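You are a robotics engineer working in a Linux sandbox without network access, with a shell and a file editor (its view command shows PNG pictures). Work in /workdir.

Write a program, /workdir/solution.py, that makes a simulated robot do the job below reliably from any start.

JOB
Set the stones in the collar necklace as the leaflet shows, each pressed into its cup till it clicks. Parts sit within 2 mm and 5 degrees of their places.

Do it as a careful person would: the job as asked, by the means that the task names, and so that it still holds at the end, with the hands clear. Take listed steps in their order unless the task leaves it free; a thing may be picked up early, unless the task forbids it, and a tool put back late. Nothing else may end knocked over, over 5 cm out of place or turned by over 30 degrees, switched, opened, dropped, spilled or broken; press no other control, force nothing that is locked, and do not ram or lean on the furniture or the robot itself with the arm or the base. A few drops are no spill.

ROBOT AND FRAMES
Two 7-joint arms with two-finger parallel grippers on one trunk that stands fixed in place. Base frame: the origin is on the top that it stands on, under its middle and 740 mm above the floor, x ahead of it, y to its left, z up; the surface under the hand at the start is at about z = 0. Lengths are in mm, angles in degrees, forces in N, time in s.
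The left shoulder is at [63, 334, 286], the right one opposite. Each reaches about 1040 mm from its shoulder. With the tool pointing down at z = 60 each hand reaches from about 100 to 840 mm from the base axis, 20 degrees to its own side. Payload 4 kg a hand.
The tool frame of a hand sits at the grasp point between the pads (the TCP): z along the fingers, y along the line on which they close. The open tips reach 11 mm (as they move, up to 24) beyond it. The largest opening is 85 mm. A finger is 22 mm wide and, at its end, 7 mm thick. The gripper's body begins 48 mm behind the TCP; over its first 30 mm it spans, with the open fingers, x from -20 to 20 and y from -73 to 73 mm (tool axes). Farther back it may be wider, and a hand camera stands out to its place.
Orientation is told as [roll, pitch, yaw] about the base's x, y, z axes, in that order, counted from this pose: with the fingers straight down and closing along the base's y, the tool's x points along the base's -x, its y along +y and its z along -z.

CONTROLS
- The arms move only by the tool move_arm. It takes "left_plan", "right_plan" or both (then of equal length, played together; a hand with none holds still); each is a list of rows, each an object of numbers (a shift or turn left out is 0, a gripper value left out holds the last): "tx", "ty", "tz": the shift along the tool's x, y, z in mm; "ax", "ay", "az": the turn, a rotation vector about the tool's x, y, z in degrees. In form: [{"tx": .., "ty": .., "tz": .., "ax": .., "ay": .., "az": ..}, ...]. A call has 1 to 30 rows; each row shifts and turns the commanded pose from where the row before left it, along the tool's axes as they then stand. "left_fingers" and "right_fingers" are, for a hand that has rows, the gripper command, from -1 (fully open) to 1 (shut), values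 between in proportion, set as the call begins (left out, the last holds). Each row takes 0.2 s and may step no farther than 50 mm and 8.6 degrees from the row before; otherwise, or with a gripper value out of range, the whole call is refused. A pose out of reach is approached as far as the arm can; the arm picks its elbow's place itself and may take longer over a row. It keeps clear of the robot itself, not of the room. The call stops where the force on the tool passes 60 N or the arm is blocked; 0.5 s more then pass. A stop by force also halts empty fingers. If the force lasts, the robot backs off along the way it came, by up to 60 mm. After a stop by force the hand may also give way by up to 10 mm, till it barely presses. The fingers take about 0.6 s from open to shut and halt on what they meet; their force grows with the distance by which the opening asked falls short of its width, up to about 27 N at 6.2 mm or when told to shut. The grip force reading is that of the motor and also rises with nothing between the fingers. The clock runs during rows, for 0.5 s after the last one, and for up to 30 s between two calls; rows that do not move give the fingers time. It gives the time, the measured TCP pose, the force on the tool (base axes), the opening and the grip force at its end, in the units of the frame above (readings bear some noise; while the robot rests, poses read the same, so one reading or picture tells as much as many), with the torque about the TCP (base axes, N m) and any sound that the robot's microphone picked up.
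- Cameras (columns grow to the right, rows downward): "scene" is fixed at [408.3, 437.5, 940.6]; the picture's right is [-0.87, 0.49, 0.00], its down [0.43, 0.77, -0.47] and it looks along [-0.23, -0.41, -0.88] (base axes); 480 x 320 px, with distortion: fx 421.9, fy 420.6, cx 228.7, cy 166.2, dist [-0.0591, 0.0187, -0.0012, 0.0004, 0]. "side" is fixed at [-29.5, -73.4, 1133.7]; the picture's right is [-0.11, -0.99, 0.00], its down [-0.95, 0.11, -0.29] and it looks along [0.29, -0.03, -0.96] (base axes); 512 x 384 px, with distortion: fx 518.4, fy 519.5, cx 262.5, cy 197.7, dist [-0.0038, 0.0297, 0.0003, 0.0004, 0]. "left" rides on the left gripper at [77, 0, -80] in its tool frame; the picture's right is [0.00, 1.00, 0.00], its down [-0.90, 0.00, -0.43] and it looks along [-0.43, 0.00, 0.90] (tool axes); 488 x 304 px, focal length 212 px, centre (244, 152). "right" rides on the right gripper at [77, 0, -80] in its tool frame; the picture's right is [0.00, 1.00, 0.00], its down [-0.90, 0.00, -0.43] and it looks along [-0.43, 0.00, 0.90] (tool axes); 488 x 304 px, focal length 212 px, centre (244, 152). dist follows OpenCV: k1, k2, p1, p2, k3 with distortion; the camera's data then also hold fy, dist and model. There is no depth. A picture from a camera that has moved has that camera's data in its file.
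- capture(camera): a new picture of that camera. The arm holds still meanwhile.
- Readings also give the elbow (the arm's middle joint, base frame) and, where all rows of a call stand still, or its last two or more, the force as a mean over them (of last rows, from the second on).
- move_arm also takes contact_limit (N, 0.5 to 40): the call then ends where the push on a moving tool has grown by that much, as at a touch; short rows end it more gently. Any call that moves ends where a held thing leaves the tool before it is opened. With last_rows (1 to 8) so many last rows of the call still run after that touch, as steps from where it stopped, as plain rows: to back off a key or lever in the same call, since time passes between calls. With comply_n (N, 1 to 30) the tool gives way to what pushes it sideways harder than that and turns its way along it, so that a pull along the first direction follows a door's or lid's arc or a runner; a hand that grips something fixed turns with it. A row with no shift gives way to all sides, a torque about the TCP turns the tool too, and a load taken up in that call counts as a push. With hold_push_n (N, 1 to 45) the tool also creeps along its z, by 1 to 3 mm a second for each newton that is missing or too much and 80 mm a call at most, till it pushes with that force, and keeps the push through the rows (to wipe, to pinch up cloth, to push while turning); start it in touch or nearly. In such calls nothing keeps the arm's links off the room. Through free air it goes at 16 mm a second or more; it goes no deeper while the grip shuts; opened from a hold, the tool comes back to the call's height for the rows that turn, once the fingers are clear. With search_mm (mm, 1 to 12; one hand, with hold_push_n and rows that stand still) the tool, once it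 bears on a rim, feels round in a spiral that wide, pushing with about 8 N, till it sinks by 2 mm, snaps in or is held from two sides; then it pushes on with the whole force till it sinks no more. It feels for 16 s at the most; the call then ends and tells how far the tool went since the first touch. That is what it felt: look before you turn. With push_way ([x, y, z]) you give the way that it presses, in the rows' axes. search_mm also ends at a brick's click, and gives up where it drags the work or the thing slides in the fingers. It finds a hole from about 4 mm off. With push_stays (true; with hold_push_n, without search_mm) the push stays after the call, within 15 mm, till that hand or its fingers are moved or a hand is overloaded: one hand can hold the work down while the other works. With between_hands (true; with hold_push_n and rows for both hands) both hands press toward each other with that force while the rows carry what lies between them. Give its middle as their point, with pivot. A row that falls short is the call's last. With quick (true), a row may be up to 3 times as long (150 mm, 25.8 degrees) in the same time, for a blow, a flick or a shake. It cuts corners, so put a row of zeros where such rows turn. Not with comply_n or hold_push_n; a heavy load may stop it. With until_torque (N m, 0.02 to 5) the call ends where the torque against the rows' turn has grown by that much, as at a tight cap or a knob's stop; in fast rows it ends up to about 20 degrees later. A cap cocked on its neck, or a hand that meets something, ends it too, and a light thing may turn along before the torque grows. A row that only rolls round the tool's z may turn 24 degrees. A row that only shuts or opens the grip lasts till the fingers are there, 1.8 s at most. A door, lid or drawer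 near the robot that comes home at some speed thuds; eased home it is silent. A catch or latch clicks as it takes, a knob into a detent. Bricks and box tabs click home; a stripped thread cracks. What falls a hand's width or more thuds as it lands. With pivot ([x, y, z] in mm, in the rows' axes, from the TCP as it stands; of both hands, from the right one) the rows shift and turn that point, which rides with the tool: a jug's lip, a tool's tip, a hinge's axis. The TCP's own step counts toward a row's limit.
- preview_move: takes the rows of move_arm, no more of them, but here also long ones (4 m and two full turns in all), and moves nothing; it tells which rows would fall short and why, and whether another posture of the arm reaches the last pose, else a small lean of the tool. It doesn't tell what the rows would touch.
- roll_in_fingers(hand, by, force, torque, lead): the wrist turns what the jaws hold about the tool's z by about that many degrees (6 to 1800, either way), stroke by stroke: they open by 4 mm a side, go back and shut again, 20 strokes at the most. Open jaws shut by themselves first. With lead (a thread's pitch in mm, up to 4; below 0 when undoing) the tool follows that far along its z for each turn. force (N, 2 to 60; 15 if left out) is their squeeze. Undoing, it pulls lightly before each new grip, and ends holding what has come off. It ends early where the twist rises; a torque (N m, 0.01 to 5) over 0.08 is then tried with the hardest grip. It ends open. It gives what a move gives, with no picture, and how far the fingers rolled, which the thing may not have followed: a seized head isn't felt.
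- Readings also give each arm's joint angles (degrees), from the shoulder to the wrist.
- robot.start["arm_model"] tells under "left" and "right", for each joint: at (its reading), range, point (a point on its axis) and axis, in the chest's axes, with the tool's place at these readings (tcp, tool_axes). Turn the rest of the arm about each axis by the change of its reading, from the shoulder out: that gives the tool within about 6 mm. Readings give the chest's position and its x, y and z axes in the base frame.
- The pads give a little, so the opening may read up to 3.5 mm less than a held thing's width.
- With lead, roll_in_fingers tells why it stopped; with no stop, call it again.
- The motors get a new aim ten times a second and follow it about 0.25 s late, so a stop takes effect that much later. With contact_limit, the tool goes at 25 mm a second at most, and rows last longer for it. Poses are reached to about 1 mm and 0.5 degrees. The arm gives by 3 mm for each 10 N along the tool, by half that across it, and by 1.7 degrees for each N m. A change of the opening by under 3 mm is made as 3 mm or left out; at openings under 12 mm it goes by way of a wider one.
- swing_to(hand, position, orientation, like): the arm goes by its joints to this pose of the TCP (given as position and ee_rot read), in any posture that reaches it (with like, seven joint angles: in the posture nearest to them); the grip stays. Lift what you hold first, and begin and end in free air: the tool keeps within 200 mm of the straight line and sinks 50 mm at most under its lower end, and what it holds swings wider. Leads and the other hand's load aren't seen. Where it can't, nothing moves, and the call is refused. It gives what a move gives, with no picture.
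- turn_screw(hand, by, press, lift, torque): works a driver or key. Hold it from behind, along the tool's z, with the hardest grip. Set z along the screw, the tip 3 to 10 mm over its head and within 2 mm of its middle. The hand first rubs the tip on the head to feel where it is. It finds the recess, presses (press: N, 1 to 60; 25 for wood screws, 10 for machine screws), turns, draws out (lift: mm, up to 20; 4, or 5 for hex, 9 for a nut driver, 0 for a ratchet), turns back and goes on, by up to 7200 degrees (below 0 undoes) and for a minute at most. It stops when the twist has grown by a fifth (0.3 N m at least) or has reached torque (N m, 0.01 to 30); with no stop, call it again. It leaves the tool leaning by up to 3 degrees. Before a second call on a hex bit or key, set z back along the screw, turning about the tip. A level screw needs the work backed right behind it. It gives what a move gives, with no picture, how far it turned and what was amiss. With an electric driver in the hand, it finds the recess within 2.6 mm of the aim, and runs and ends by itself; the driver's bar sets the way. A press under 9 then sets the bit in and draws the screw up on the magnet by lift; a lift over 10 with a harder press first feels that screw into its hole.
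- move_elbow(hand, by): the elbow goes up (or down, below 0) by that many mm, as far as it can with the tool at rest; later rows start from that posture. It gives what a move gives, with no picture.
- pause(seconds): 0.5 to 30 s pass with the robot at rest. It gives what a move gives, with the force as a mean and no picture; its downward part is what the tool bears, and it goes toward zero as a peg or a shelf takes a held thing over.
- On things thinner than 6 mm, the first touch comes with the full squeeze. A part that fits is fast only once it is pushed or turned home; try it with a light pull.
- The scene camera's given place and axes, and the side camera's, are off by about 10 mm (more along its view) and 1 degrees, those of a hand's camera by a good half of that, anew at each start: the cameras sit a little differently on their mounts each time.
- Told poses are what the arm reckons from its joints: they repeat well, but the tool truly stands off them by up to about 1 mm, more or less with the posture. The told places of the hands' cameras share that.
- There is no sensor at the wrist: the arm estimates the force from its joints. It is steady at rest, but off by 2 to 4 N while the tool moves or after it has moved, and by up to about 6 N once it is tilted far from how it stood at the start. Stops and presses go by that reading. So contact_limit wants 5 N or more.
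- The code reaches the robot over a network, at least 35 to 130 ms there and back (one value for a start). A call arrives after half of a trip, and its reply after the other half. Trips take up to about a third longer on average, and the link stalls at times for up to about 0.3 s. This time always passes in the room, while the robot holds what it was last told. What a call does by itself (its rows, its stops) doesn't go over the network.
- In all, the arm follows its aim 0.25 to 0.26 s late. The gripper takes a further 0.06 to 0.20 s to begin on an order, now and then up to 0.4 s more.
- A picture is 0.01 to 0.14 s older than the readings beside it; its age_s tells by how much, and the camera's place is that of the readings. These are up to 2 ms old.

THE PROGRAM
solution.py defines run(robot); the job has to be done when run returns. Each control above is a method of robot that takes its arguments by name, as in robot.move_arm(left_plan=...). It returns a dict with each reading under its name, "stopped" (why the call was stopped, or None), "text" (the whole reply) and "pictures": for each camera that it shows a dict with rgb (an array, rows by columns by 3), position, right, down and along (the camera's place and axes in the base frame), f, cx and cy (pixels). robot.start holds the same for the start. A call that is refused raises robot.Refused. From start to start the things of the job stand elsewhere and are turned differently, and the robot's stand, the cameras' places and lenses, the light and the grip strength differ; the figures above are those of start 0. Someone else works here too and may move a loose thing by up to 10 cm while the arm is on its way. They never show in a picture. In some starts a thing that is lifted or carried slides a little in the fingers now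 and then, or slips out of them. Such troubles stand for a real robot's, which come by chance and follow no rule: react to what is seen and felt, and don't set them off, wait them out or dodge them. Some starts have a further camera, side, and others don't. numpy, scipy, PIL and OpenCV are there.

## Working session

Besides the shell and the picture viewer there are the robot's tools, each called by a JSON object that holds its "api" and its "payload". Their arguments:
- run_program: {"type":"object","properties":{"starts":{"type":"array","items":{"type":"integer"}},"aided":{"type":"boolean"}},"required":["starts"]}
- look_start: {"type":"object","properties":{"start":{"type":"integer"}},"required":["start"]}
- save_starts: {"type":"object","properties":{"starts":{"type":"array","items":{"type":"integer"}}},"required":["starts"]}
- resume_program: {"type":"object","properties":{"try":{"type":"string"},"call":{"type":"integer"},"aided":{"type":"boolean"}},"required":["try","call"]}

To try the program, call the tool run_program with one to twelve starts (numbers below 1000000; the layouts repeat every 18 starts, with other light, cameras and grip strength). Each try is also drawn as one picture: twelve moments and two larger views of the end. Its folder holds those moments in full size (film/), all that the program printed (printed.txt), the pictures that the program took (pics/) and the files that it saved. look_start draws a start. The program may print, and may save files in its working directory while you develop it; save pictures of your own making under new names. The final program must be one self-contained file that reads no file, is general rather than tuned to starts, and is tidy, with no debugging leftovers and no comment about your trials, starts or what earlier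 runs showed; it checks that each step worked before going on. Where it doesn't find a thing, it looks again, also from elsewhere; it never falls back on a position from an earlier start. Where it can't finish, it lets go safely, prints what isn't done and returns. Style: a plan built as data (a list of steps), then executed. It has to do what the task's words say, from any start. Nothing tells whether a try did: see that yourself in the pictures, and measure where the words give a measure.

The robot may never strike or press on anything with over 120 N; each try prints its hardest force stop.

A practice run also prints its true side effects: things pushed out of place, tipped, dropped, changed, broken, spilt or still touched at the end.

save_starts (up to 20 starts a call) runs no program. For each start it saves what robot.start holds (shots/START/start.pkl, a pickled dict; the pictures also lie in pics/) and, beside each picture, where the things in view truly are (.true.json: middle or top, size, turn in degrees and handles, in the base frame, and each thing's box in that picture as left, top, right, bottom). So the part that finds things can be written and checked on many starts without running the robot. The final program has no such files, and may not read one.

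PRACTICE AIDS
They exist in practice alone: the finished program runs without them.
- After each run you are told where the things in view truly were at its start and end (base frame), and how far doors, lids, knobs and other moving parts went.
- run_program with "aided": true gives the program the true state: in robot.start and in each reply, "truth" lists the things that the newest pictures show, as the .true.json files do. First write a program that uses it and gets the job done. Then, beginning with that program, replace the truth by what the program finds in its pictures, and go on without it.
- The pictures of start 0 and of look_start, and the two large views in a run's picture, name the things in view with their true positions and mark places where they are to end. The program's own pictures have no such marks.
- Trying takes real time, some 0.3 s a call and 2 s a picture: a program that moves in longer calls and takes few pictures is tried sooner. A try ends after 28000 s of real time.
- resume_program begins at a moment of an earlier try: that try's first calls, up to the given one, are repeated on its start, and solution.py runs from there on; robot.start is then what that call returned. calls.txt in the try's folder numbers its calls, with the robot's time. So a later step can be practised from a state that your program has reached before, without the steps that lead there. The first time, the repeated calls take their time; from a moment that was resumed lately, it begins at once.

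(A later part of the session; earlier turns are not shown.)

```bash
cd /workdir; ls; ls dev | head -100; cat dev/build.sh; wc -l dev/parts/*.py
```

```text
__pycache__
dev
pics
runs
shots
solution.py
start0
a.png
a.txt
b.png
b.txt
bare.pkl
base.py
build.sh
c.png
collect1.py
data.py
debug.py
drop.py
e1.py
e2.py
e3.py
e4.py
ed1.py
ed2.py
fill0.pkl
fill1.pkl
g0.pkl
g1.pkl
lean.py
lean_px.py
m_left0.png
m_left1.png
m_right0.png
m_right1.png
m_scene0.png
m_scene1.png
m_side0.png
m_side1.png
mont.py
neck1.pkl
neck1.py
new.txt
new8.txt
o.png
o1.txt
o2.txt
old.txt
p1.py
p1a.txt
p2.py
p3.py
p4.py
p5.py
parts
parts_013
parts_019
parts_021
parts_024
parts_025
parts_027
parts_029
parts_031
parts_032
pearls.pkl
probe1.py
resume.py
resume.txt
rounds.pkl
rounds_v.pkl
show.py
solution_026.py
spot0.pkl
spot1.pkl
strays.pkl
t1.py
t10.py
t10s.py
t11.py
t12.py
t13.py
t14.py
t15.py
t16.py
t17.py
t17s.py
t18.py
t19.py
t1a.txt
t1b.txt
t2.py
t20.py
t21.py
t22.py
t23.py
t24.py
t25.py
t26.py
t27.py
t28.py
t29.py
t3.py
t30.py
t31.py
t32.py
t33.py
t34.py
#!/bin/bash
# build.sh [final | extra files]
cd /workdir
if [ "$1" = final ]; then cat dev/parts/[a-z]_*.py | grep -v '# DBG$' > solution.py
else cat dev/parts/[a-z]_*.py dev/debug.py "$@" > solution.py; fi
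python -m py_compile solution.py && wc -l solution.py
  187 dev/parts/a_head.py
  300 dev/parts/b_hand.py
  228 dev/parts/c_necklace.py
  380 dev/parts/d_stones.py
  297 dev/parts/e_plan.py
  534 dev/parts/f_job.py
 1926 total
```

```bash
cd /workdir/dev/parts; cat f_job.py
```

```text
# ------------------------------------------------------------------------------------------------
# Doing the job
# ------------------------------------------------------------------------------------------------

CLOSE_LOOK, WIDE_LOOK, FAR_LOOK, LOOK_OPENING = 140.0, 225.0, 300.0, 50.0
FAIR_FIT = 0.6          # the largest misfit at which it is known how a stone lies
ATTEMPTS = 12
# Where to try for the cup's opening, along and across the fingers' width.
HOPS = [(0, 0, 0), (1.6, 0, 0), (-1.6, 0, 0), (0.8, 1.4, 0), (-0.8, -1.4, 0), (0.8, -1.4, 0), (-0.8, 1.4, 0),
        (3.2, 0, 0), (-3.2, 0, 0)]


class Job:
    def __init__(self, robot):
        self.hands = [Hand(robot, side) for side in ("left", "right")]
        self.hand = self.hands[0]
        self.cups = [Cup(step, kind, np.array([u, v, RIM_Z])) for step, kind, u, v in LEAFLET]
        self.board = None
        self.stones = []        # the loose stones that have been seen
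        self.carried = None     # the stone in the fingers, with its transfer
        self.begun = False      # whether a stone has been handled
        self.troubled = False   # whether there is something to clear up
        self.troubles = 0       # how often the present step has failed

    def room(self, wanted=None):
        return Room(self.board, self.stones, wanted)

    def empty_cups(self):
        return [cup for cup in self.cups if not cup.filled]

    def all_found(self):
        return len(self.stones) >= len(self.empty_cups())

    def lacks(self, kind):
        """Whether fewer stones of this kind are known to lie round the pad than are still to be set."""
        known = [stone for stone in self.stones if stone.kind == kind and not stone.on_pad]
        return len(known) < sum(cup.kind == kind for cup in self.empty_cups())

    def forget(self, place, radius, but=None):
        """Strike the stones at a place off the list."""
        self.stones = [stone for stone in self.stones
                       if stone is but or np.linalg.norm((stone.middle - place)[:2]) > radius]

    # Getting ready

    def find_necklace(self):
        hand = self.hand
        for x, y in ((330, -80), (330, 80), (290, -220), (400, -80)):
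            hand.move(*hand.route(tool_pose((x, y, 260), 180)), opening=FULL_OPENING)
            score, necklace = match_necklace(hand.look(), self.cups, np.array([x - 70.0, y]), 160, range(0, 360, 5))
            if score > 0.55:
                return necklace
        raise Trouble("the necklace wasn't found")

    def calibrate(self, hand):
        """Find the camera's mount from the cups, seen from all round, and the height by a touch."""
        self.use(hand)
        hand.mount, sighted = np.zeros(6), []
        necklace = self.board.frame if self.board else self.find_necklace()
        twists = sorted((60, 130, 200, 280), reverse=bool(hand.polar(hand.goal)[3] > 180))
        for twist, aside in zip(twists + [165, 95, 240], itertools.cycle((55, -55))):
            middle = necklace(NECKLACE_MIDDLE)
            yaw = bearing(middle - hand.shoulder) + twist
            way = hand.route(tool_pose(middle + about_z(yaw) @ [20, aside, 125], yaw))
            if not hand.can_follow(way):
                continue
            hand.move(*way, opening=FULL_OPENING)
            view = hand.look()
            yaws = bearing(necklace.R[:, 0]) + np.arange(-4, 5)
            if not sighted:
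                guess_mount(view, self.cups, middle, yaws)
            _, seen = match_necklace(view, self.cups, middle, 30, yaws)
            sightings = sight_cups(view, seen, self.cups, 3.0)
            if len(sightings) >= 2:
                sighted.append((view, sightings))
                hand.mount, necklace, _ = adjust(sighted, necklace)
            if len(sighted) >= 4:
                break
        else:
            raise Trouble("the cups can't be made out")
        views = [view for view, _ in sighted]
        self.feel_height(necklace([20, 0, PAD_Z]))
        for view in views:
            view.refresh()
        sighted = [(view, sight_cups(view, necklace, self.cups) or old) for view, old in sighted]
        hand.mount, necklace, misses = adjust(sighted, necklace)
        say('calibrated', hand.side, hand.mount, hand.bias, necklace.p, bearing(necklace.R[:, 0]), misses)  # DBG
        if misses > 1.5:
            raise Trouble("the camera can't be calibrated")
        self.board = self.board or Board(necklace, self.cups)
        hand.bias += necklace(NECKLACE_MIDDLE) - self.board.frame(NECKLACE_MIDDLE)
        for view in views:
            view.refresh()
        hand.white = self.board.mat_colour(views)
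        for view in views:
            self.note(view)

    def feel_height(self, point):
        hand, z = self.hand, point[2] + tip_reach(0)
        above = tool_pose(with_z(point[:2], TRAVEL_Z), bearing(point - hand.shoulder) + 180)
        hand.move(*hand.route(above), above.at_height(z + 6), opening=0)
        for _ in range(3):
            if hand.move(above.at_height(z - 4), step=2, contact=5) and abs(hand.pose.p[2] - z) < 2.5:
                hand.bias[2] += hand.pose.p[2] - z
                break
        hand.move(above)

    def use(self, hand):
        if hand is not self.hand:
            say('switch to', hand.side)  # DBG
            self.retire()
            self.hand.park()
            self.hand = hand
        hand.unpark()

    def retire(self):
        """Bring the working hand upright and high over the open middle of the table."""
        hand = self.hand
        twist = np.clip(hand.polar(hand.goal)[3], 80, 280)
        point = np.array([330.0, 30.0 * hand.outward, 220.0])
        pose = tool_pose(point, bearing(point - hand.shoulder) + twist)
        if not self.travel(pose):
            self.rise(150)
            hand.swing(pose)

    def rise(self, z):
        """Lift the hand to a height; if the robot is in its own way there, go toward the open middle first."""
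        hand, start = self.hand, self.hand.goal
        outward = unit((OPEN_MIDDLE - start.p) * [1, 1, 0])
        ways = [[start.shifted(aside * outward), start.shifted(aside * outward).at_height(max(z, start.p[2]))]
                for aside in (0, 30, 60, 100, 150)]
        clear = ways[:1] + [way for way in ways[1:] if self.board and self.room().gap(
            hand.route(*way), hand.opening) > 0]
        hand.move(*next(filter(hand.can_follow, clear), ways[0]), step=GENTLE_STEP)

    def travel(self, end, opening=None, then=(), wanted=None):
        """Go to a pose by a clear way, if there is one and the arm can go on along another."""
        hand = self.hand
        way = self.room(wanted).way(hand, hand.goal, end, opening or hand.opening)
        say('   no way', hand.polar(hand.goal), hand.polar(end)) if way is None else 0  # DBG
        if way is None or not hand.can_follow([*way, *then]):
            return False
        hand.move(*way, step=GENTLE_STEP if self.carried else FULL_STEP, opening=opening)
        return True

    # Finding stones

    def view_of(self, point, distance, unlike=None):
        """Take a picture of a place; None if there is nowhere to look from."""
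        opening = FULL_OPENING if distance > CLOSE_LOOK else LOOK_OPENING
        for hand in sorted(self.hands, key=lambda hand: hand.parked):
            poses = viewpoints(hand, point, distance, self.room(), unlike)
            if poses:
                self.use(hand)
            for pose in poses[:9:2]:
                if self.travel(pose, opening):
                    return hand.look()
        return None

    def look_at(self, point, distance, unlike=None):
        view = self.view_of(point, distance, unlike)
        if view is not None:
            self.note(view)
        return view

    def note(self, view):
        """Bring the necklace's pose and the list of loose stones up to date with a picture."""
        self.board.follow(view)
        self.board.mask(view)
        seen = spot_stones(view, self.board, pearls_on_necklace=self.begun and self.lacks("pearl"))
        for stone in list(self.stones):
            match = min(seen, key=lambda other: np.linalg.norm(other.middle - stone.middle), default=None)
            if match is not None and np.linalg.norm((match.middle - stone.middle)[:2]) < 14:
                seen.remove(match)
                if stone.pose is None:
                    stone.kind, stone.middle = match.kind or stone.kind, match.middle
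            elif view.covers(stone.middle, 16) and np.linalg.norm(view.camera.p - stone.middle) < 200:
                doubtful = stone.on_pad and stone.pose is None
                if doubtful or not Sighting(view, stone.middle, stone.kind or "pearl").outlines:
                    self.stones.remove(stone)
        self.stones += seen
        [say('  stray', stone.kind, stone.middle, truth_near(stone.middle)) for stone in seen if stone.on_pad]  # DBG

    def search(self, near, enough, unseen=None):
        """Look over the table, outward from a place, till enough has been found; what is left unseen."""
        if unseen is None:
            grid = level_grid(range(0, 480, 40), range(-490, 360, 40), MAT_Z).reshape(-1, 3)
            unseen = [point for point in grid if self.board.in_reach(point)]
        while unseen and not enough():
            target = min(unseen, key=lambda point: np.linalg.norm(point - near))
            patch = [point for point in unseen if np.linalg.norm(point - target) < 100]
            view = self.look_at(np.mean(patch, axis=0), WIDE_LOOK)
            unseen = [point for point in unseen if point is not target and not (view and view.covers(point))]
            say('  searched', np.mean(patch, axis=0), len(unseen), len(self.stones))  # DBG
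        return unseen

    def measure(self, stone, view):
        """Fit the stone to this picture and those before; tell whether that is enough to take it."""
        kinds = {cup.kind for cup in self.empty_cups()}
        if stone.kind in kinds - {"pearl"}:     # glare on gold can pass for a pearl
            kinds = {stone.kind}
        elif stone.on_pad:
            kinds = set(filter(self.lacks, kinds)) or kinds
        for views in (stone.views[-2:] + [view], stone.views[-1:] + [view], [view])[max(0, 2 - len(stone.views)):]:
            result = measure_stone(views, stone.middle, kinds, self.board)
            say('  fit', stone.kind, len(views), result and (result[0], result[1](MIDDLE), result[1].tilt, bearing(result[1].R[:, 0]), result[2]), truth_near(stone.middle))  # DBG
            if result is not None and (result[2] < FAIR_FIT or (stone.on_pad and len(views) > 1)):
                kind, stone.pose, stone.misfit = result
                stone.middle, stone.views = stone.pose(MIDDLE), views
                self.forget(stone.middle, 11, but=stone)
                plain = stone.pose.tilt < 1 and stone.misfit < 0.3 and not stone.on_pad
                if plain or len(views) > 1:
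                    stone.kind = kind
                return plain or len(views) > 1
        stone.pose, stone.views = None, [view]
        return False

    def examine(self, stone):
        """Look at a stone from close by till it is known how it lies; forget it if that fails."""
        stone.pose, stone.views = None, []
        for _ in range(4):
            view = self.look_at(stone.middle, CLOSE_LOOK, unlike=stone.views[-1] if stone.views else None)
            if view is None or stone not in self.stones:
                break
            if self.measure(stone, view):
                return True
        self.stones = [other for other in self.stones if other is not stone]
        return False

    def find(self, kind):
        """A loose stone of this kind, or one that lies on the pad or in the way, measured from close by."""
        def candidates():
            strays = [stone for stone in self.stones if (stone.on_pad or stone.in_the_way) and stone.failures < 4]
            others = {cup.kind for cup in self.empty_cups()} - {kind}
            return strays or [stone for stone in self.stones if stone.kind not in others]

        unseen = None
        for _ in range(2 * len(self.cups)):
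            unseen = self.search(self.hand.goal.p, candidates, unseen)
            if not candidates():
                break
            stone = min(candidates(), key=lambda stone: (stone.kind != kind, stone.failures,
                                                         np.linalg.norm(stone.middle - self.hand.goal.p)))
            if self.examine(stone) and stone in candidates():
                return stone
        raise Trouble(f"no loose {kind} stone was found")

    # Moving stones

    def transfers(self, stone, cup):
        """What can be done with a stone: set it, else turn it gem up, else move it to a better place."""
        aims = ["shift", "rescue"]
        if stone.on_pad:
            aims = ["rescue"]
        elif stone.pose.tilt > 12:
            aims.insert(0, "turn")
        elif stone.pose.tilt < 1 and stone.kind == cup.kind:
            aims.insert(0, "set")
        if stone.misfit >= FAIR_FIT or stone.failures > 2:
            aims.reverse()
        for aim in aims:
            transfers = plan_transfers(stone, aim, cup if aim == "set" else None, self.hands, self.room(stone))
            say('  plan', aim, [(t.hand.side[0], round(t.cost, 1), round(t.hand.polar(t.pick)[5]), round(t.hand.polar(t.pick)[3])) for t in transfers[:6]], len(transfers))  # DBG
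            yield from sorted(transfers, key=lambda transfer: transfer.hand is not transfers[0].hand)

    def approach(self, stone, cup):
        """Choose a transfer and hover over the stone, looking till the hand stands right for it."""
        for _ in range(5):
            for transfer in self.transfers(stone, cup):
                pick, put = transfer.pick, transfer.put
                onward = self.room(stone).way(transfer.hand, pick, put.shifted(HOVER * UP), transfer.width)
                if onward is None:
                    continue
                if transfer.hand is self.hand and hovers(self.hand, pick):
                    if self.hand.can_follow([pick, *onward, put]):
                        return transfer
                    continue
                self.use(transfer.hand)
                if self.travel(pick.shifted(HOVER * UP), LOOK_OPENING, [pick, *onward, put], wanted=stone):
                    break
            else:
                for other in self.stones:
                    other.in_the_way = 0 < np.linalg.norm(other.middle - stone.middle) < 40
                raise Trouble(f"there is no way to take the {stone.kind} stone")
            if stone.on_pad:    # the necklace hides too much of it in a slanting view
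                return transfer
            view = self.hand.look()
            self.note(view)
            if stone not in self.stones or not self.measure(stone, view):
                raise Trouble("the stone doesn't lie as it did")
        raise Trouble("the stone can't be measured well")

    def take(self, stone, transfer):
        hand, pick = self.hand, transfer.pick
        self.begun = True
        hand.move(pick.shifted(16 * UP), step=10, opening=transfer.width + transfer.slack)
        lead = hand.make_up(pick.p + 16 * UP)
        low_enough = pick.p[2] + (2.5 if stone.on_pad else 1.0)
        for _ in range(2):
            if not hand.move(pick.shifted(lead), step=3, contact=7) or hand.pose.p[2] < low_enough:
                break
        else:
            raise Trouble("a finger came down on something")
        hand.grip(0)
        say('  took', hand.pose.p - pick.p, 'gap', hand.opening, transfer.width, 'held', transfer.held.p, 'pitch', hand.polar(pick)[5], hand.polar(transfer.put)[5], hand.joints)  # DBG
        if hand.opening < 6:
            raise Trouble("the fingers shut on nothing")
        self.stones.remove(stone)
        self.carried = stone, transfer
        transfer.held = transfer.held.shifted(hand.pose.local(pick.p) * [1, 0, 1])
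        if transfer.cup and not -2.0 < hand.opening - transfer.width < 1.6:
            raise Trouble("the fingers didn't close on the stone's band")

    def carry(self, pose):
        if not self.travel(pose):
            raise Trouble("there is no way to carry the stone")
        if self.hand.opening < 6:
            raise Trouble("the stone has left the fingers")

    def let_go(self):
        """Open a little and lift the fingers off the stone; the stone, where it was left."""
        (stone, transfer), hand = self.carried, self.hand
        middle = hand.pose(transfer.held(MIDDLE))
        hand.grip(max(hand.opening, transfer.width) + PUT_SLACK)
        self.carried = None
        self.stones.append(Stone(None if stone.on_pad else stone.kind, middle, failures=-1))
        hand.move(hand.goal.shifted(18 * UP), step=6)
        return self.stones[-1]

    def put_down(self, put):
        self.carry(put.shifted(10 * UP))
        self.hand.move(put.shifted(-0.7 * UP), step=2, pushing=True)
        say('  put', self.hand.pose.p - put.p, self.hand.force, self.hand.joints)  # DBG
        self.let_go()

    def aim_at_cup(self, transfer):
        """Look at the cup from over it; the tool's pose that seats the held stone there."""
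        cup, put = transfer.cup, transfer.put
        ahead = unit(put.R[:, 0] * [1, 1, 0])
        for back in (20, 38, 55):
            self.carry(put.shifted(HOVER * UP - (back + max(0, 25 * put.R[2, 0])) * ahead))
            view = self.hand.look()
            middle = self.board.follow(view).get(cup)
            say('  hover cup', None if middle is None else (middle - self.board.frame(cup.place)), 'true', truth_in_hand(view), transfer.held([0, 0, 6]))  # DBG
            VIEWS[-1].update(held=(transfer.held.p, transfer.held.R), kind=cup.kind)  # DBG
            if middle is not None:
                stone = put @ transfer.held
                spin = wrap(bearing(self.board.necklace.R[:, 0]) - bearing(stone.R[:, 0]), SYMMETRY[cup.kind])
                return Pose(with_z(middle[:2], SEATED_Z), about_z(spin) @ stone.R) @ transfer.held.inverse()
        self.board.lost = True
        raise Trouble("the cup can't be made out")

    def seat(self, transfer):
        """Lower the stone into its cup; where it bears on the rim, try again a little aside."""
        hand, heights = self.hand, {}
        put = self.aim_at_cup(transfer)
        put = EXPERIMENT(self, put)  # DBG
        hand.move(put.shifted(18 * UP), put.shifted(6 * UP), step=20)
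        lead = hand.make_up(put.p + 6 * UP) * [1, 1, 0]
        say('  above', about_z(yaw_and_lean(put.R)[0]).T @ (hand.pose.p - put.p))  # DBG
        for hop in HOPS + [None]:
            if hop is None:     # back to the middle of the lowest places
                hop = tuple(np.mean([key for key in heights if heights[key] < min(heights.values()) + 0.5], axis=0))
            heights[hop] = hand.probe(put.shifted(lead + about_z(yaw_and_lean(put.R)[0]) @ hop))
            say('  seat', hop, about_z(yaw_and_lean(put.R)[0]).T @ (hand.pose.p - put.p), hand.force)  # DBG
            if hand.snapped or heights[hop] < max(0.7, max(heights.values()) - 1.2):
                hand.move(hand.goal.at_height(hand.pose.p[2]), pushing=True)
                return
            if heights[hop] > 7:
                break
        raise Trouble("the stone doesn't sink into its cup")

    def press(self, stone):
        """Press the stone with the shut fingertips, if it sits low in its cup, till it snaps in."""
        hand, top = self.hand, pressing_pose(stone.middle, self.hand.goal)
        hand.move(top.shifted(10 * UP), opening=0)
        unloaded = hand.force
        height = hand.probe(top)
        say('  top', top.local(hand.pose.p) * [1, 1, -1], hand.force, hand.opening)  # DBG
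        if -2.5 < height < 1.0:
            hand.press(top, unloaded)
        hand.move(top.shifted(12 * UP), pushing=True)

    def brush_out(self, stone):
        """Push a stone that is wedged between set stones over their tops, into the neck ring."""
        hand = self.hand
        way = heading(bearing(self.board.necklace.p - stone.middle) + 20 * (stone.failures % 3 - 1))
        point = with_z((stone.middle - 22 * way)[:2], HOME_Z + STONE_HEIGHT + 0.8 + tip_reach(0))
        for start in sorted((tool_pose(point, bearing(way) + side) for side in (90, -90)), key=hand.strain):
            end = start.shifted(60 * way)
            if self.travel(start.shifted(HOVER * UP), 0, [start, end]):
                hand.move(start.shifted(6 * UP), step=10)
                start = start.shifted(hand.make_up(start.p + 6 * UP))
                hand.move(start, step=2, contact=7)
                hand.move(hand.goal.shifted(60 * way), step=4, contact=15)
                say('  brushed', hand.pose.p - end.p, hand.force)  # DBG
                hand.move(hand.goal.shifted(HOVER * UP - 3 * way))
                self.stones.remove(stone)
                self.look_at(end.p - tip_reach(0) * UP, WIDE_LOOK)
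                return
        raise Trouble("there is no way to free the stone")

    def free_hand(self):
        """Lift the hand and lay down what it may still hold."""
        hand = self.hand
        self.rise(TRAVEL_Z)
        if self.carried is not None and hand.opening >= 6:
            stone, transfer = self.carried
            transfer = replace(transfer, pitch=hand.polar(transfer.pick)[5], pick=hand.goal, cup=None)
            put = completed(transfer, stone.kind, self.room()).put
            if put is None:
                raise Trouble("there is no place to lay the stone down")
            self.put_down(put)
        self.carried = None

    def recover(self):
        """Free the hand, at times bring the arm into a fresh posture, and look for a stone gone astray."""
        carried, place = self.carried, with_z(self.hand.pose.p[:2], PAD_Z)
        self.free_hand()
        if self.troubles % 3 == 0 and self.board is not None:
            self.retire()
        self.troubled = False
        if carried is not None and self.board.lost:
            view = self.view_of(self.board.necklace(NECKLACE_MIDDLE), FAR_LOOK)
            if view is not None:
                self.board.relocate(view)
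        if carried is not None:
            view = self.look_at(place, WIDE_LOOK)
            if not self.all_found():
                self.look_at(place, WIDE_LOOK, unlike=view)
            self.search(place, self.all_found)

    # The steps of the plan

    def advance(self, cup):
        """Bring a stone into the cup, or one move nearer to it."""
        stone = self.find(cup.kind)
        stone.failures += 1
        if stone.on_pad and stone.failures > 0:
            self.brush_out(stone)
            return
        transfer = self.approach(stone, cup)
        self.take(stone, transfer)
        if transfer.cup is None:
            self.put_down(transfer.put)
            return
        self.hand.snapped = False
        try:
            self.seat(transfer)
            seated = self.hand.goal
            stone = self.let_go()
            self.press(stone)
        finally:
            if self.hand.snapped:
                cup.filled = True
                self.forget(self.board.necklace(cup.place), 8)
        if not cup.filled:
            self.take(stone, replace(transfer, pick=seated.shifted(0.5 * UP), slack=PUT_SLACK, cup=None))
            raise Trouble("the stone didn't snap in and was taken out")

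    def inspect(self):
        """Look at the set stones, from elsewhere if glare hides some, and note any cup that is bare."""
        unseen, view = [cup for cup in self.cups if cup.filled], None
        for _ in range(4 if any(hand.popped for hand in self.hands) else 2):
            if unseen:
                view = self.view_of(self.board.necklace([cup.place for cup in unseen]).mean(axis=0), WIDE_LOOK, view)
            if unseen and view is not None:
                self.board.follow(view)
                shown = {cup: shows_stone(view, self.board.necklace, cup) for cup in unseen
                         if view.covers(self.board.necklace(cup.place))}
                for cup in shown:
                    cup.filled = shown[cup] is not False
                unseen = [cup for cup in unseen if shown.get(cup) is None]
                say('  check', len(shown), len(unseen), [cup.filled for cup in shown].count(False))  # DBG
        for hand in self.hands:
            hand.popped = False

    def fill(self, last):
        """Fill a cup; before it, any earlier one that has lost its stone."""
        for _ in range(7):
            if any(hand.popped for hand in self.hands):
                self.inspect()
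            empty = [cup for cup in self.cups[:self.cups.index(last) + 1] if not cup.filled]
            if not empty:
                return
            self.advance(empty[0])
        raise Trouble("the stone doesn't come to lie ready for setting")

    def check(self, last):
        self.inspect()
        self.fill(last)

    def plan(self):
        """The steps of the job, as (name, action, arguments)."""
        steps = [("park the right arm", self.hands[1].park, ())]
        steps += [(f"calibrate the {hand.side} camera", self.calibrate, (hand,)) for hand in self.hands]
        steps += [("find the stones", self.search, (OPEN_MIDDLE, self.all_found))]
        for step, cups in itertools.groupby(self.cups, key=lambda cup: cup.step):
            cups = list(cups)
            steps += [(f"step {step}, set {cup.kind}", self.fill, (cup,)) for cup in cups]
            steps += [(f"step {step}, check", self.check, (cups[-1],))]
        return steps

    def carry_out(self, name, action, arguments):
        """Try a step till it has worked, clearing up after each trouble; tell whether it did."""
        say('CUP' if action == self.fill else 'STEP', name.split()[-1])  # DBG
        for self.troubles in range(ATTEMPTS):
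            try:
                if self.troubled:
                    self.recover()
                action(*arguments)
                return True
            except (Trouble, np.linalg.LinAlgError) as trouble:
                print(f"Trouble at \"{name}\": {trouble}.")
                self.troubled = True
        return False

    def finish(self):
        """Leave nothing in the fingers, and the hand clear of the work."""
        self.free_hand()
        if self.board is not None:
            self.retire()


def run(robot):
    robot = Logged(robot)  # DBG
    job = Job(robot)
    JOB[0] = job  # DBG
    steps = job.plan()
    while steps and job.carry_out(*steps[0]):
        steps.pop(0)
    job.troubled = False
    job.carry_out("clear the hand", job.finish, ())
    print("Not done: " + "; ".join(name for name, _, _ in steps) + "." if steps else "All stones are set.")
```

```bash
cd /workdir/dev/parts; cat a_head.py b_hand.py
```

```text
"""Set the stones in the collar necklace, in the order of the leaflet.

Each hand calibrates its camera on the necklace.  The stones are then found, turned gem up where
they lie otherwise, carried to their cups, seated, and pressed with the shut fingertips till they
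snap in.  Lengths are in mm, angles in degrees, forces in N.
"""
import functools
import itertools
from dataclasses import dataclass, field, replace

import cv2
import numpy as np
from scipy.ndimage import find_objects, median_filter
from scipy.optimize import least_squares
from scipy.spatial import KDTree
from scipy.spatial.transform import Rotation

# ------------------------------------------------------------------------------------------------
# The leaflet and the parts
# ------------------------------------------------------------------------------------------------

# The leaflet's steps: (step, kind of stone, its cup's place along and across the necklace's axis,
# from the middle of the neck ring).
LEAFLET = [
    (2, "pearl", 69.3, 29.2), (2, "pearl", 69.3, -29.2),
    (2, "pearl", 28.8, 71.2), (2, "pearl", 28.8, -71.2),
    (3, "round", 75.0, 0.0), (3, "round", 53.1, 54.1), (3, "round", 53.1, -54.1),
    (4, "oval", 102.0, 20.4), (4, "oval", 102.0, -20.4),
    (4, "oval", 58.4, 87.6), (4, "oval", 58.4, -87.6),
    (5, "square", 86.8, 58.2), (5, "square", 86.8, -58.2),
    (6, "teardrop", 167.0, 0.0), (6, "hexagon", 131.0, 0.0),
]

TABLE_Z, MAT_Z, PAD_Z, RIM_Z = 0.0, 10.0, 22.0, 27.0
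SEATED_Z, HOME_Z = 25.3, 24.0         # a stone's underside, loose in its cup and snapped in
MAT_BOX = (-79.5, 197.3, -348.3, 348.3)   # extents along and across the necklace's axis
PAD_BOX = (-73.0, 190.3, -109.5, 109.5)
RIM_WIDTH = 1.95                      # from a stone's outline to the outside of its cup
NECK_RING = (-2.5, 60.5)              # its middle along the axis, and its radius
PINS = [(u, side * v) for u, v in ((-35.4, 45.8), (-8.6, 65.6), (29.2, 45.9), (171.0, 15.5)) for side in (1, -1)]
WIRE_Z, PIN_Z = 26.0, 28.3
STONE_HEIGHT, BAND_TOP, CHAMFER = 12.0, 6.6, 0.7

# The parts of the robot that stand on the table, as (x, y, radius, top).
COLUMNS = np.array([(0, 0, 48, 1000), (48, 0, 28, 125), (60, 330, 52, 1000), (60, -330, 52, 1000)], float)


def polygon(half_length, half_width, corners):
    angles = np.arange(corners) * 2 * np.pi / corners
    return np.column_stack([half_length * np.cos(angles), half_width * np.sin(angles)])


# The outlines of the stones as they sit in the necklace, counterclockwise.
OUTLINES = {
    "pearl": polygon(7, 7, 12),
    "round": polygon(9, 9, 12),
    "oval": polygon(11, 7.5, 12),
    "square": np.array([(9.2, 1.4), (1.4, 9.2), (-1.4, 9.2), (-9.2, 1.4),
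                        (-9.2, -1.4), (-1.4, -9.2), (1.4, -9.2), (9.2, -1.4)]),
    "hexagon": polygon(10.5, 10.5, 6),
    "teardrop": np.array([(14, 0), (12.66, 5), (9, 8.66), (4, 10), (-1, 8.66), (-8.8, 4.2),
                          (-13.3, 0), (-8.8, -4.2), (-1, -8.66), (4, -10), (9, -8.66), (12.66, -5)]),
}
RADII = {kind: np.linalg.norm(outline, axis=1).max() for kind, outline in OUTLINES.items()}
SYMMETRY = {"pearl": 30, "round": 30, "oval": 180, "square": 90, "hexagon": 60, "teardrop": 360}

# Rings of a stone's crown as (scale of the outline, height above the underside).
CROWNS = {kind: [(0.94, 7.9), (0.81, 10.0), (0.5, STONE_HEIGHT)] for kind in OUTLINES}
CROWNS["pearl"] = [(0.94, 8.0), (0.93, 9.6), (0.82, 11.0), (0.58, 11.8), (0.3, STONE_HEIGHT)]


class Trouble(Exception):
    """A step did not work; the caller looks again and tries anew."""


# ------------------------------------------------------------------------------------------------
# Geometry
# ------------------------------------------------------------------------------------------------

UP = np.array([0.0, 0.0, 1.0])
FINGERS_DOWN = np.diag([-1.0, 1.0, -1.0])


def unit(vector):
    return vector / np.linalg.norm(vector, axis=-1, keepdims=True)


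def turn(rotation_vector):
    return Rotation.from_rotvec(np.array(rotation_vector, float), degrees=True).as_matrix()


def turn_vector(matrix):
    return Rotation.from_matrix(matrix).as_rotvec(degrees=True)


def about_z(angle):
    cos, sin = np.cos(np.radians(angle)), np.sin(np.radians(angle))
    return np.array([[cos, -sin, 0], [sin, cos, 0], [0, 0, 1.0]])


def bearing(vector):
    return float(np.degrees(np.arctan2(vector[1], vector[0])))


def heading(angle):
    return about_z(angle)[:, 0]


def wrap(angle, period=360.0):
    return (angle + period / 2) % period - period / 2


def angle_between(a, b):
    return float(np.degrees(np.arctan2(np.linalg.norm(np.cross(a, b)), np.dot(a, b))))


@dataclass
class Pose:
    p: np.ndarray
    R: np.ndarray

    def __call__(self, points):
        return np.asarray(points, float) @ self.R.T + self.p

    def local(self, points):
        return (np.asarray(points, float) - self.p) @ self.R

    def __matmul__(self, other):
        return Pose(self(other.p), self.R @ other.R)

    def inverse(self):
        return Pose(-self.p @ self.R, self.R.T)

    def shifted(self, shift):
        return Pose(self.p + shift, self.R)

    def at_height(self, z):
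        return Pose(np.array([self.p[0], self.p[1], z]), self.R)

    @property
    def tilt(self):
        return angle_between(self.R[:, 2], UP)


def tool_pose(point, yaw, pitch=0.0):
    """The tool pointing down; a positive pitch lifts the camera's side, about the closing line."""
    return Pose(np.array(point, float), about_z(yaw) @ turn([0, pitch, 0]) @ FINGERS_DOWN)


def yaw_and_lean(rotation):
    """Split a tool orientation into a turn about the vertical and the lean that follows it."""
    whole = rotation @ FINGERS_DOWN
    yaw = float(np.degrees(np.arctan2(whole[1, 0] - whole[0, 1], whole[0, 0] + whole[1, 1])))
    return yaw, turn_vector(about_z(-yaw) @ whole)


def with_z(points, z):
    points = np.asarray(points, float)
    return np.concatenate([points, np.full(points.shape[:-1] + (1,), float(z))], axis=-1)


def edge_normals(outline):
    along = unit(np.roll(outline, -1, axis=0) - outline)
    return np.column_stack([along[:, 1], -along[:, 0]])


def grown(outline, by):
    after = edge_normals(outline)
    before = np.roll(after, 1, axis=0)
    return outline + by * (before + after) / (1 + (before * after).sum(axis=1, keepdims=True))


def along_outline(outline, count):
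    """Evenly spaced points of an outline, with their outward normals."""
    edges = np.roll(outline, -1, axis=0) - outline
    lengths = np.linalg.norm(edges, axis=1)
    starts = np.concatenate([[0], np.cumsum(lengths)])
    way = (np.arange(count) + 0.5) * starts[-1] / count
    edge = np.searchsorted(starts, way) - 1
    points = outline[edge] + edges[edge] * ((way - starts[edge]) / lengths[edge])[:, None]
    return points, edge_normals(outline)[edge]


def box_corners(xs, ys, zs):
    return np.array(list(itertools.product(xs, ys, zs)), float)


# ------------------------------------------------------------------------------------------------
# Hands and their cameras
# ------------------------------------------------------------------------------------------------

FULL_OPENING, PAD_HALF_WIDTH, PAD_THICKNESS = 85.0, 11.0, 7.0
CAMERA_IN_TOOL = np.array([77.0, 0.0, -80.0])
UPPER_ARM, FOREARM, WRIST_TO_TCP = 421.0, 314.5, 310.0
PARK_RADIUS, PARK_Z = 295.0, 300.0
FULL_STEP, GENTLE_STEP = 45.0, 21.0     # the length of a row, with the hand empty and with a stone
PRESS_FORCES = (18, 26, 32, 38, 44, 49)
SIDEWAYS_GIVE = 0.4     # how far the arm yields to a sideways push, in mm per N


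def tip_reach(opening):
    """How far the fingertips stand beyond the TCP; the fingers swing on links of 57 mm."""
    return 24.4 - 57 + float(np.sqrt(57 ** 2 - (opening / 2 - 5.5) ** 2))


def finger_solids(opening):
    """The corners of the convex pieces of both fingers, in the tool frame."""
    tip, inner = tip_reach(opening), opening / 2
    pieces = [
        box_corners((-11, 11), (inner, inner + PAD_THICKNESS), (tip - 38, tip)),
        box_corners((-8, 8), (inner + 6, inner + 15), (tip - 45, tip - 6)),
        np.vstack([box_corners((-15, 15), (inner + 1, inner + 24), (tip - 38, tip - 48)),
                   box_corners((-21, 21), (4, 50 + 0.32 * opening), (-52,))]),
    ]
    palm = box_corners((-32, 32), (-42, 42), (-52, -70))
    return [piece * [1, side, 1] for piece in pieces for side in (1, -1)] + [palm]


def sample(image, pixels):
    """Bilinear values of an image at (column, row) places."""
    flat = np.ascontiguousarray(pixels.reshape(-1, pixels.shape[-2], 2), np.float32)
    values = cv2.remap(image, flat, None, cv2.INTER_LINEAR, borderMode=cv2.BORDER_CONSTANT)
    return values.reshape(pixels.shape[:-1] + image.shape[2:])


def disc(size):
    return cv2.getStructuringElement(cv2.MORPH_ELLIPSE, (size, size))


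def fill_hull(image, pixels, value):
    hull = cv2.convexHull(np.round(np.clip(pixels, -4000, 4000) * 16).astype(np.int32))
    cv2.fillConvexPoly(image, hull, value, shift=4)


class View:
    """A picture of a hand's camera, with the tool's pose and opening at that time."""

    def __init__(self, hand, picture):
        self.hand, self.rgb = hand, picture["rgb"]
        self.focal = picture["f"]
        self.middle = np.array([picture["cx"], picture["cy"]]) - 0.5
        axes = np.column_stack([picture["right"], picture["down"], picture["along"]])
        self.told = Pose(np.array(picture["position"], float), turn(turn_vector(axes)))
        self.told_tool, self.opening = hand.told, hand.opening
        self.refresh()

    def refresh(self):
        """Apply the hand's present calibration, and mark what the fingers leave in sight."""
        self.camera = self.camera_with(self.hand.mount).shifted(-self.hand.bias)
        self.tool = self.told_tool.shifted(-self.hand.bias)
        hidden = np.zeros(self.rgb.shape[:2], np.uint8)
        for solid in finger_solids(self.opening):
            fill_hull(hidden, self.pixels(self.tool(solid)), 1)
        self.free = 1.0 - cv2.dilate(hidden, np.ones((3, 3), np.uint8)).astype(np.float32)
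        self.beside_stones = self.beside_necklace = self.free

    def camera_with(self, mount):
        return self.told @ Pose(mount[:3], turn(mount[3:]))

    def pixels(self, points, camera=None):
        local = (camera or self.camera).local(points)
        return local[..., :2] / np.maximum(local[..., 2:], 1.0) * self.focal + self.middle

    def rays(self, pixels):
        return with_z((np.asarray(pixels, float) - self.middle) / self.focal, 1) @ self.camera.R.T

    def on_level(self, pixels, z):
        rays = self.rays(pixels)
        return self.camera.p + rays * (z - self.camera.p[2]) / np.minimum(rays[..., 2:], -1e-3)

    def covers(self, point, radius=8.0):
        """Whether the picture shows a place and its surroundings well."""
        around = np.vstack([point + with_z(polygon(radius, radius, 8), 0), point])
        to_camera, sight = self.camera.p - point, np.linspace(point, self.camera.p, 25)[:, None]
        hidden = (np.linalg.norm(sight[..., :2] - COLUMNS[:, :2], axis=2) < COLUMNS[:, 2] + 4) & (
            sight[..., 2] < COLUMNS[:, 3])
        return bool(np.linalg.norm(to_camera) < 380 and angle_between(to_camera, UP) < 52
                    and not hidden.any() and sample(self.free, self.pixels(around)).min() > 0.5)


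class Hand:
    """One arm with its gripper and camera.  Poses are in the frame in which the board was measured."""

    def __init__(self, robot, side):
        self.robot, self.side = robot, side
        self.outward = 1 if side == "left" else -1
        model = robot.start["arm_model"][side]
        chest = np.array(robot.start["chest position"], float)
        self.shoulder = chest + [model["point"][0][0], model["point"][0][1], model["point"][1][2]]
        self.roll_sign = np.sign(model["axis"][6][2])
        self.mount = np.zeros(6)    # the camera's shift and turn from where it is told to be
        self.bias = np.zeros(3)     # told position less true position
        self.white = np.ones(3)     # the colour that this camera gives to the grey mat
        self.parked = False
        self.snapped = False        # a stone was heard to snap in, and not to pop out since
        self.popped = False         # one was heard to pop out since the cups were last looked at
        self.read(robot.start)
        self.aim = self.told        # the commanded pose, a mean over so many readings
        self.readings = 2

    def read(self, reply):
        angles = reply[self.side + "_ee_rot"]
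        self.told = Pose(np.array(reply[self.side + "_position"], float),
                         Rotation.from_euler("xyz", angles, degrees=True).as_matrix() @ FINGERS_DOWN)
        self.force = np.array(reply[self.side + "_wrist_force"], float)
        self.opening = reply[self.side + "_finger_gap"]
        self.joints = reply[self.side + "_joint angles"]
        heard = str(reply.get("heard"))
        if "snap" in heard or "pop" in heard:
            self.snapped = heard.rfind("snap") > heard.rfind("pop")
            self.popped |= not self.snapped

    @property
    def pose(self):
        return self.told.shifted(-self.bias)

    @property
    def goal(self):
        """The commanded pose, from which the next rows start."""
        return self.aim.shifted(-self.bias)

    def look(self):
        return View(self, self.robot.capture(camera=self.side)["pictures"][self.side])

    def rows(self, poses, step=FULL_STEP, angle=8.0):
        """The rows that lead through these poses, each with the commanded pose at its end."""
        rows, at = [], self.aim
        for pose in poses:
            shift = pose.p + self.bias - at.p
            spin = turn_vector(at.R.T @ pose.R)
            if np.linalg.norm(spin) < 0.02:
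                spin = np.zeros(3)
            count = int(np.ceil(max(np.linalg.norm(shift) / step, np.linalg.norm(spin) / angle, 1)))
            for _ in range(count):
                values = np.concatenate([shift @ at.R, spin]) / count
                at = Pose(at.p + shift / count, at.R @ turn(spin / count))
                rows.append((dict(zip(("tx", "ty", "tz", "ax", "ay", "az"), values.tolist())), at))
        return rows

    def command(self, control, **arguments):
        """Call a control that moves the arm; tell whether it ended at an expected touch."""
        try:
            reply = getattr(self.robot, control)(**arguments)
        except self.robot.Refused as refusal:
            raise Trouble(str(refusal)) from refusal
        self.read(reply)
        short = [text for key, text in reply.items() if "out of reach" in key]
        touched = "as much as was asked" in (reply["stopped"] or "")
        if short or (reply["stopped"] and not touched):
            self.aim, self.readings = self.told, 1
            raise Trouble(reply["stopped"] or f"the {self.side} arm fell short at {short[0]}")
        return touched

    def move(self, *poses, step=FULL_STEP, opening=None, contact=None, pushing=False):
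        """Go through the poses.  With a contact limit, tell whether the tool touched something."""
        rows = self.rows(poses, step)
        options = {} if contact is None else {"contact_limit": contact}
        if opening is not None:
            options[self.side + "_fingers"] = float(1 - 2 * min(opening / FULL_OPENING, 1))
        for first in range(0, len(rows), 30):
            part, before = rows[first:first + 30], self.aim
            touched = self.command("move_arm", **{self.side + "_plan": [row for row, _ in part]}, **options)
            self.aim = part[-1][1]
            if touched:
                way = unit(self.aim.p - before.p)
                self.aim, self.readings = self.aim.shifted(way * ((self.told.p - self.aim.p) @ way)), 2
                return True
        LOG.append((NCALL[0], self.side, (self.told.p - self.aim.p).round(2), np.round(turn_vector(self.told.R @ self.aim.R.T), 2), len(rows), self.readings))  # DBG
        if contact is None and not pushing and len(rows) > 1:
            self.settle_aim()
        return False

    def settle_aim(self):
        """Draw the commanded pose toward a reading in free air; begin anew where they have parted."""
        shift, spin = self.told.p - self.aim.p, turn_vector(self.told.R @ self.aim.R.T)
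        parted = np.linalg.norm(shift) > 5 or np.linalg.norm(spin) > 1.2
        self.readings = 1 if parted else min(self.readings + 1, 6)
        self.aim = Pose(self.aim.p + shift / self.readings, turn(spin / self.readings) @ self.aim.R)

    def grip(self, opening):
        self.move(self.goal, opening=opening)

    def make_up(self, point):
        """Aim beyond a point that friction in the joints leaves the tool short of; by how much."""
        lead = np.zeros(3)
        for _ in range(2):
            short = point - self.pose.p
            if np.linalg.norm(short) > 1.2:
                lead += np.clip(short, -4, 4)
                self.move(Pose(point + lead, self.goal.R), pushing=True)
                say('   made up', short, point - self.pose.p)  # DBG
        return lead

    def probe(self, pose):
        """Come down on a pose from above with about 8 N; how far over it the tool comes to rest."""
        self.move(self.goal.at_height(pose.p[2] + 5), *(pose.shifted(z * UP) for z in (5, 3, 1, -1, -4)),
                  pushing=True)
        return self.pose.p[2] - pose.p[2]

    def press(self, pose, unloaded):
        """Push harder step by step till something snaps, aiming aside so that the push stays plumb."""
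        for force in PRESS_FORCES:
            if self.snapped:
                return
            felt, lead = self.force - unloaded, self.goal.p - pose.p
            lead = (lead + SIDEWAYS_GIVE * felt * [1, 1, 0]) * np.clip(force / max(felt[2], 1.0), 0.8, 2.5)
            self.move(pose.shifted(np.clip(lead, [-10, -10, -36], [10, 10, 0])), pushing=True)
            say('   press', lead, self.pose.p - pose.p, self.force - unloaded, self.snapped)  # DBG

    def polar(self, pose):
        """Radius and bearing from the shoulder, height, yaw against that bearing, and lean."""
        offset = pose.p - self.shoulder
        yaw, lean = yaw_and_lean(pose.R)
        return np.array([np.hypot(*offset[:2]), bearing(offset), pose.p[2],
                         (yaw - bearing(offset)) % 360, *lean])

    def from_polar(self, values):
        radius, direction, z, twist = values[:4]
        point = with_z((self.shoulder + radius * heading(direction))[:2], z)
        return Pose(point, about_z(direction + twist) @ turn(values[4:]) @ FINGERS_DOWN)

    def route(self, *poses, start=None):
        """A way round the shoulder through the poses that keeps the last joint off its ends."""
        at = self.polar(start or self.goal)
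        by_joint = 180 + self.roll_sign * self.joints[6]
        if np.allclose(at, self.polar(self.goal)) and np.linalg.norm(at[4:]) < 15:
            at[3] = by_joint + wrap(at[3] - by_joint)
        way = []
        for pose in poses:
            to = self.polar(pose)
            change = to - at
            arc = np.radians(abs(change[1])) * max(at[0], to[0])
            angle = np.hypot(change[1] + change[3], np.linalg.norm(change[4:]))
            count = int(np.ceil(max(np.hypot(arc, np.hypot(change[0], change[2])) / 42, angle / 7.5, 1)))
            way += [self.from_polar(at + change * i / count) for i in range(1, count + 1)]
            at = to
        return way

    def can_follow(self, way):
        """Ask the robot whether the arm gets along this way."""
        keep = np.unique(np.linspace(0, len(way) - 1, min(len(way), 30)).round().astype(int))
        rows = self.rows([way[i] for i in keep], step=1000.0, angle=180.0)
        reply = self.robot.preview_move(**{self.side + "_plan": [row for row, _ in rows]})
        say('   preview', [text for key, text in reply.items() if "fall short" in key]) if any("fall short" in key for key in reply) else 0  # DBG
        return not any("fall short" in key for key in reply)

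    def strain(self, pose):
        """How awkward a pose is with the elbow up: 0 is easy, from 1 on it is out of reach."""
        to_wrist = pose.p - WRIST_TO_TCP * pose.R[:, 2] - self.shoulder
        span = np.linalg.norm(to_wrist)
        if not 250 < span < 725:
            return 2.0
        pitch_axis = unit(np.cross(UP, to_wrist))
        drop = np.arccos((span ** 2 + FOREARM ** 2 - UPPER_ARM ** 2) / (2 * span * FOREARM))
        forearm = turn(pitch_axis * np.degrees(drop)) @ to_wrist / span
        bend_axis = unit(np.cross(forearm, pose.R[:, 2]))
        bend = angle_between(forearm, pose.R[:, 2])
        swivel = angle_between(bend_axis, pitch_axis)
        roll = angle_between(bend_axis, -pose.R[:, 1])
        return max(0.0, (290 - span) / 40, (span - 680) / 45, (25 - bend) / 18, (bend - 95) / 17,
                   (swivel - 80) / 40, (roll - 120) / 35)

    def beside_shoulder(self, direction):
        twist = 90 if self.polar(self.goal)[3] < 180 else 270
        return self.from_polar(np.array([PARK_RADIUS, self.outward * direction, PARK_Z, twist, 0, 0, 0]))

    def swing(self, pose):
        """Go to a pose by the joints, ending with the elbow up and the wrist unflipped."""
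        _, direction, _, twist = self.polar(pose)[:4]
        like = [-direction, 25, 0, 100, 0, 55, self.roll_sign * (twist - 180)]
        angles = Rotation.from_matrix(pose.R @ FINGERS_DOWN).as_euler("xyz", degrees=True)
        self.command("swing_to", hand=self.side, position=(pose.p + self.bias).tolist(),
                     orientation=angles.tolist(), like=[float(angle) for angle in like])
        self.aim, self.readings = self.told, 1

    def park(self):
        """Fold the arm away to the rear, where the other arm has room beside its base."""
        if not self.parked:
            self.move(*self.route(self.beside_shoulder(0), self.beside_shoulder(140)), opening=0)
            self.parked = True

    def unpark(self):
        if self.parked:
            self.parked = False
            self.move(*self.route(self.beside_shoulder(0)))
```

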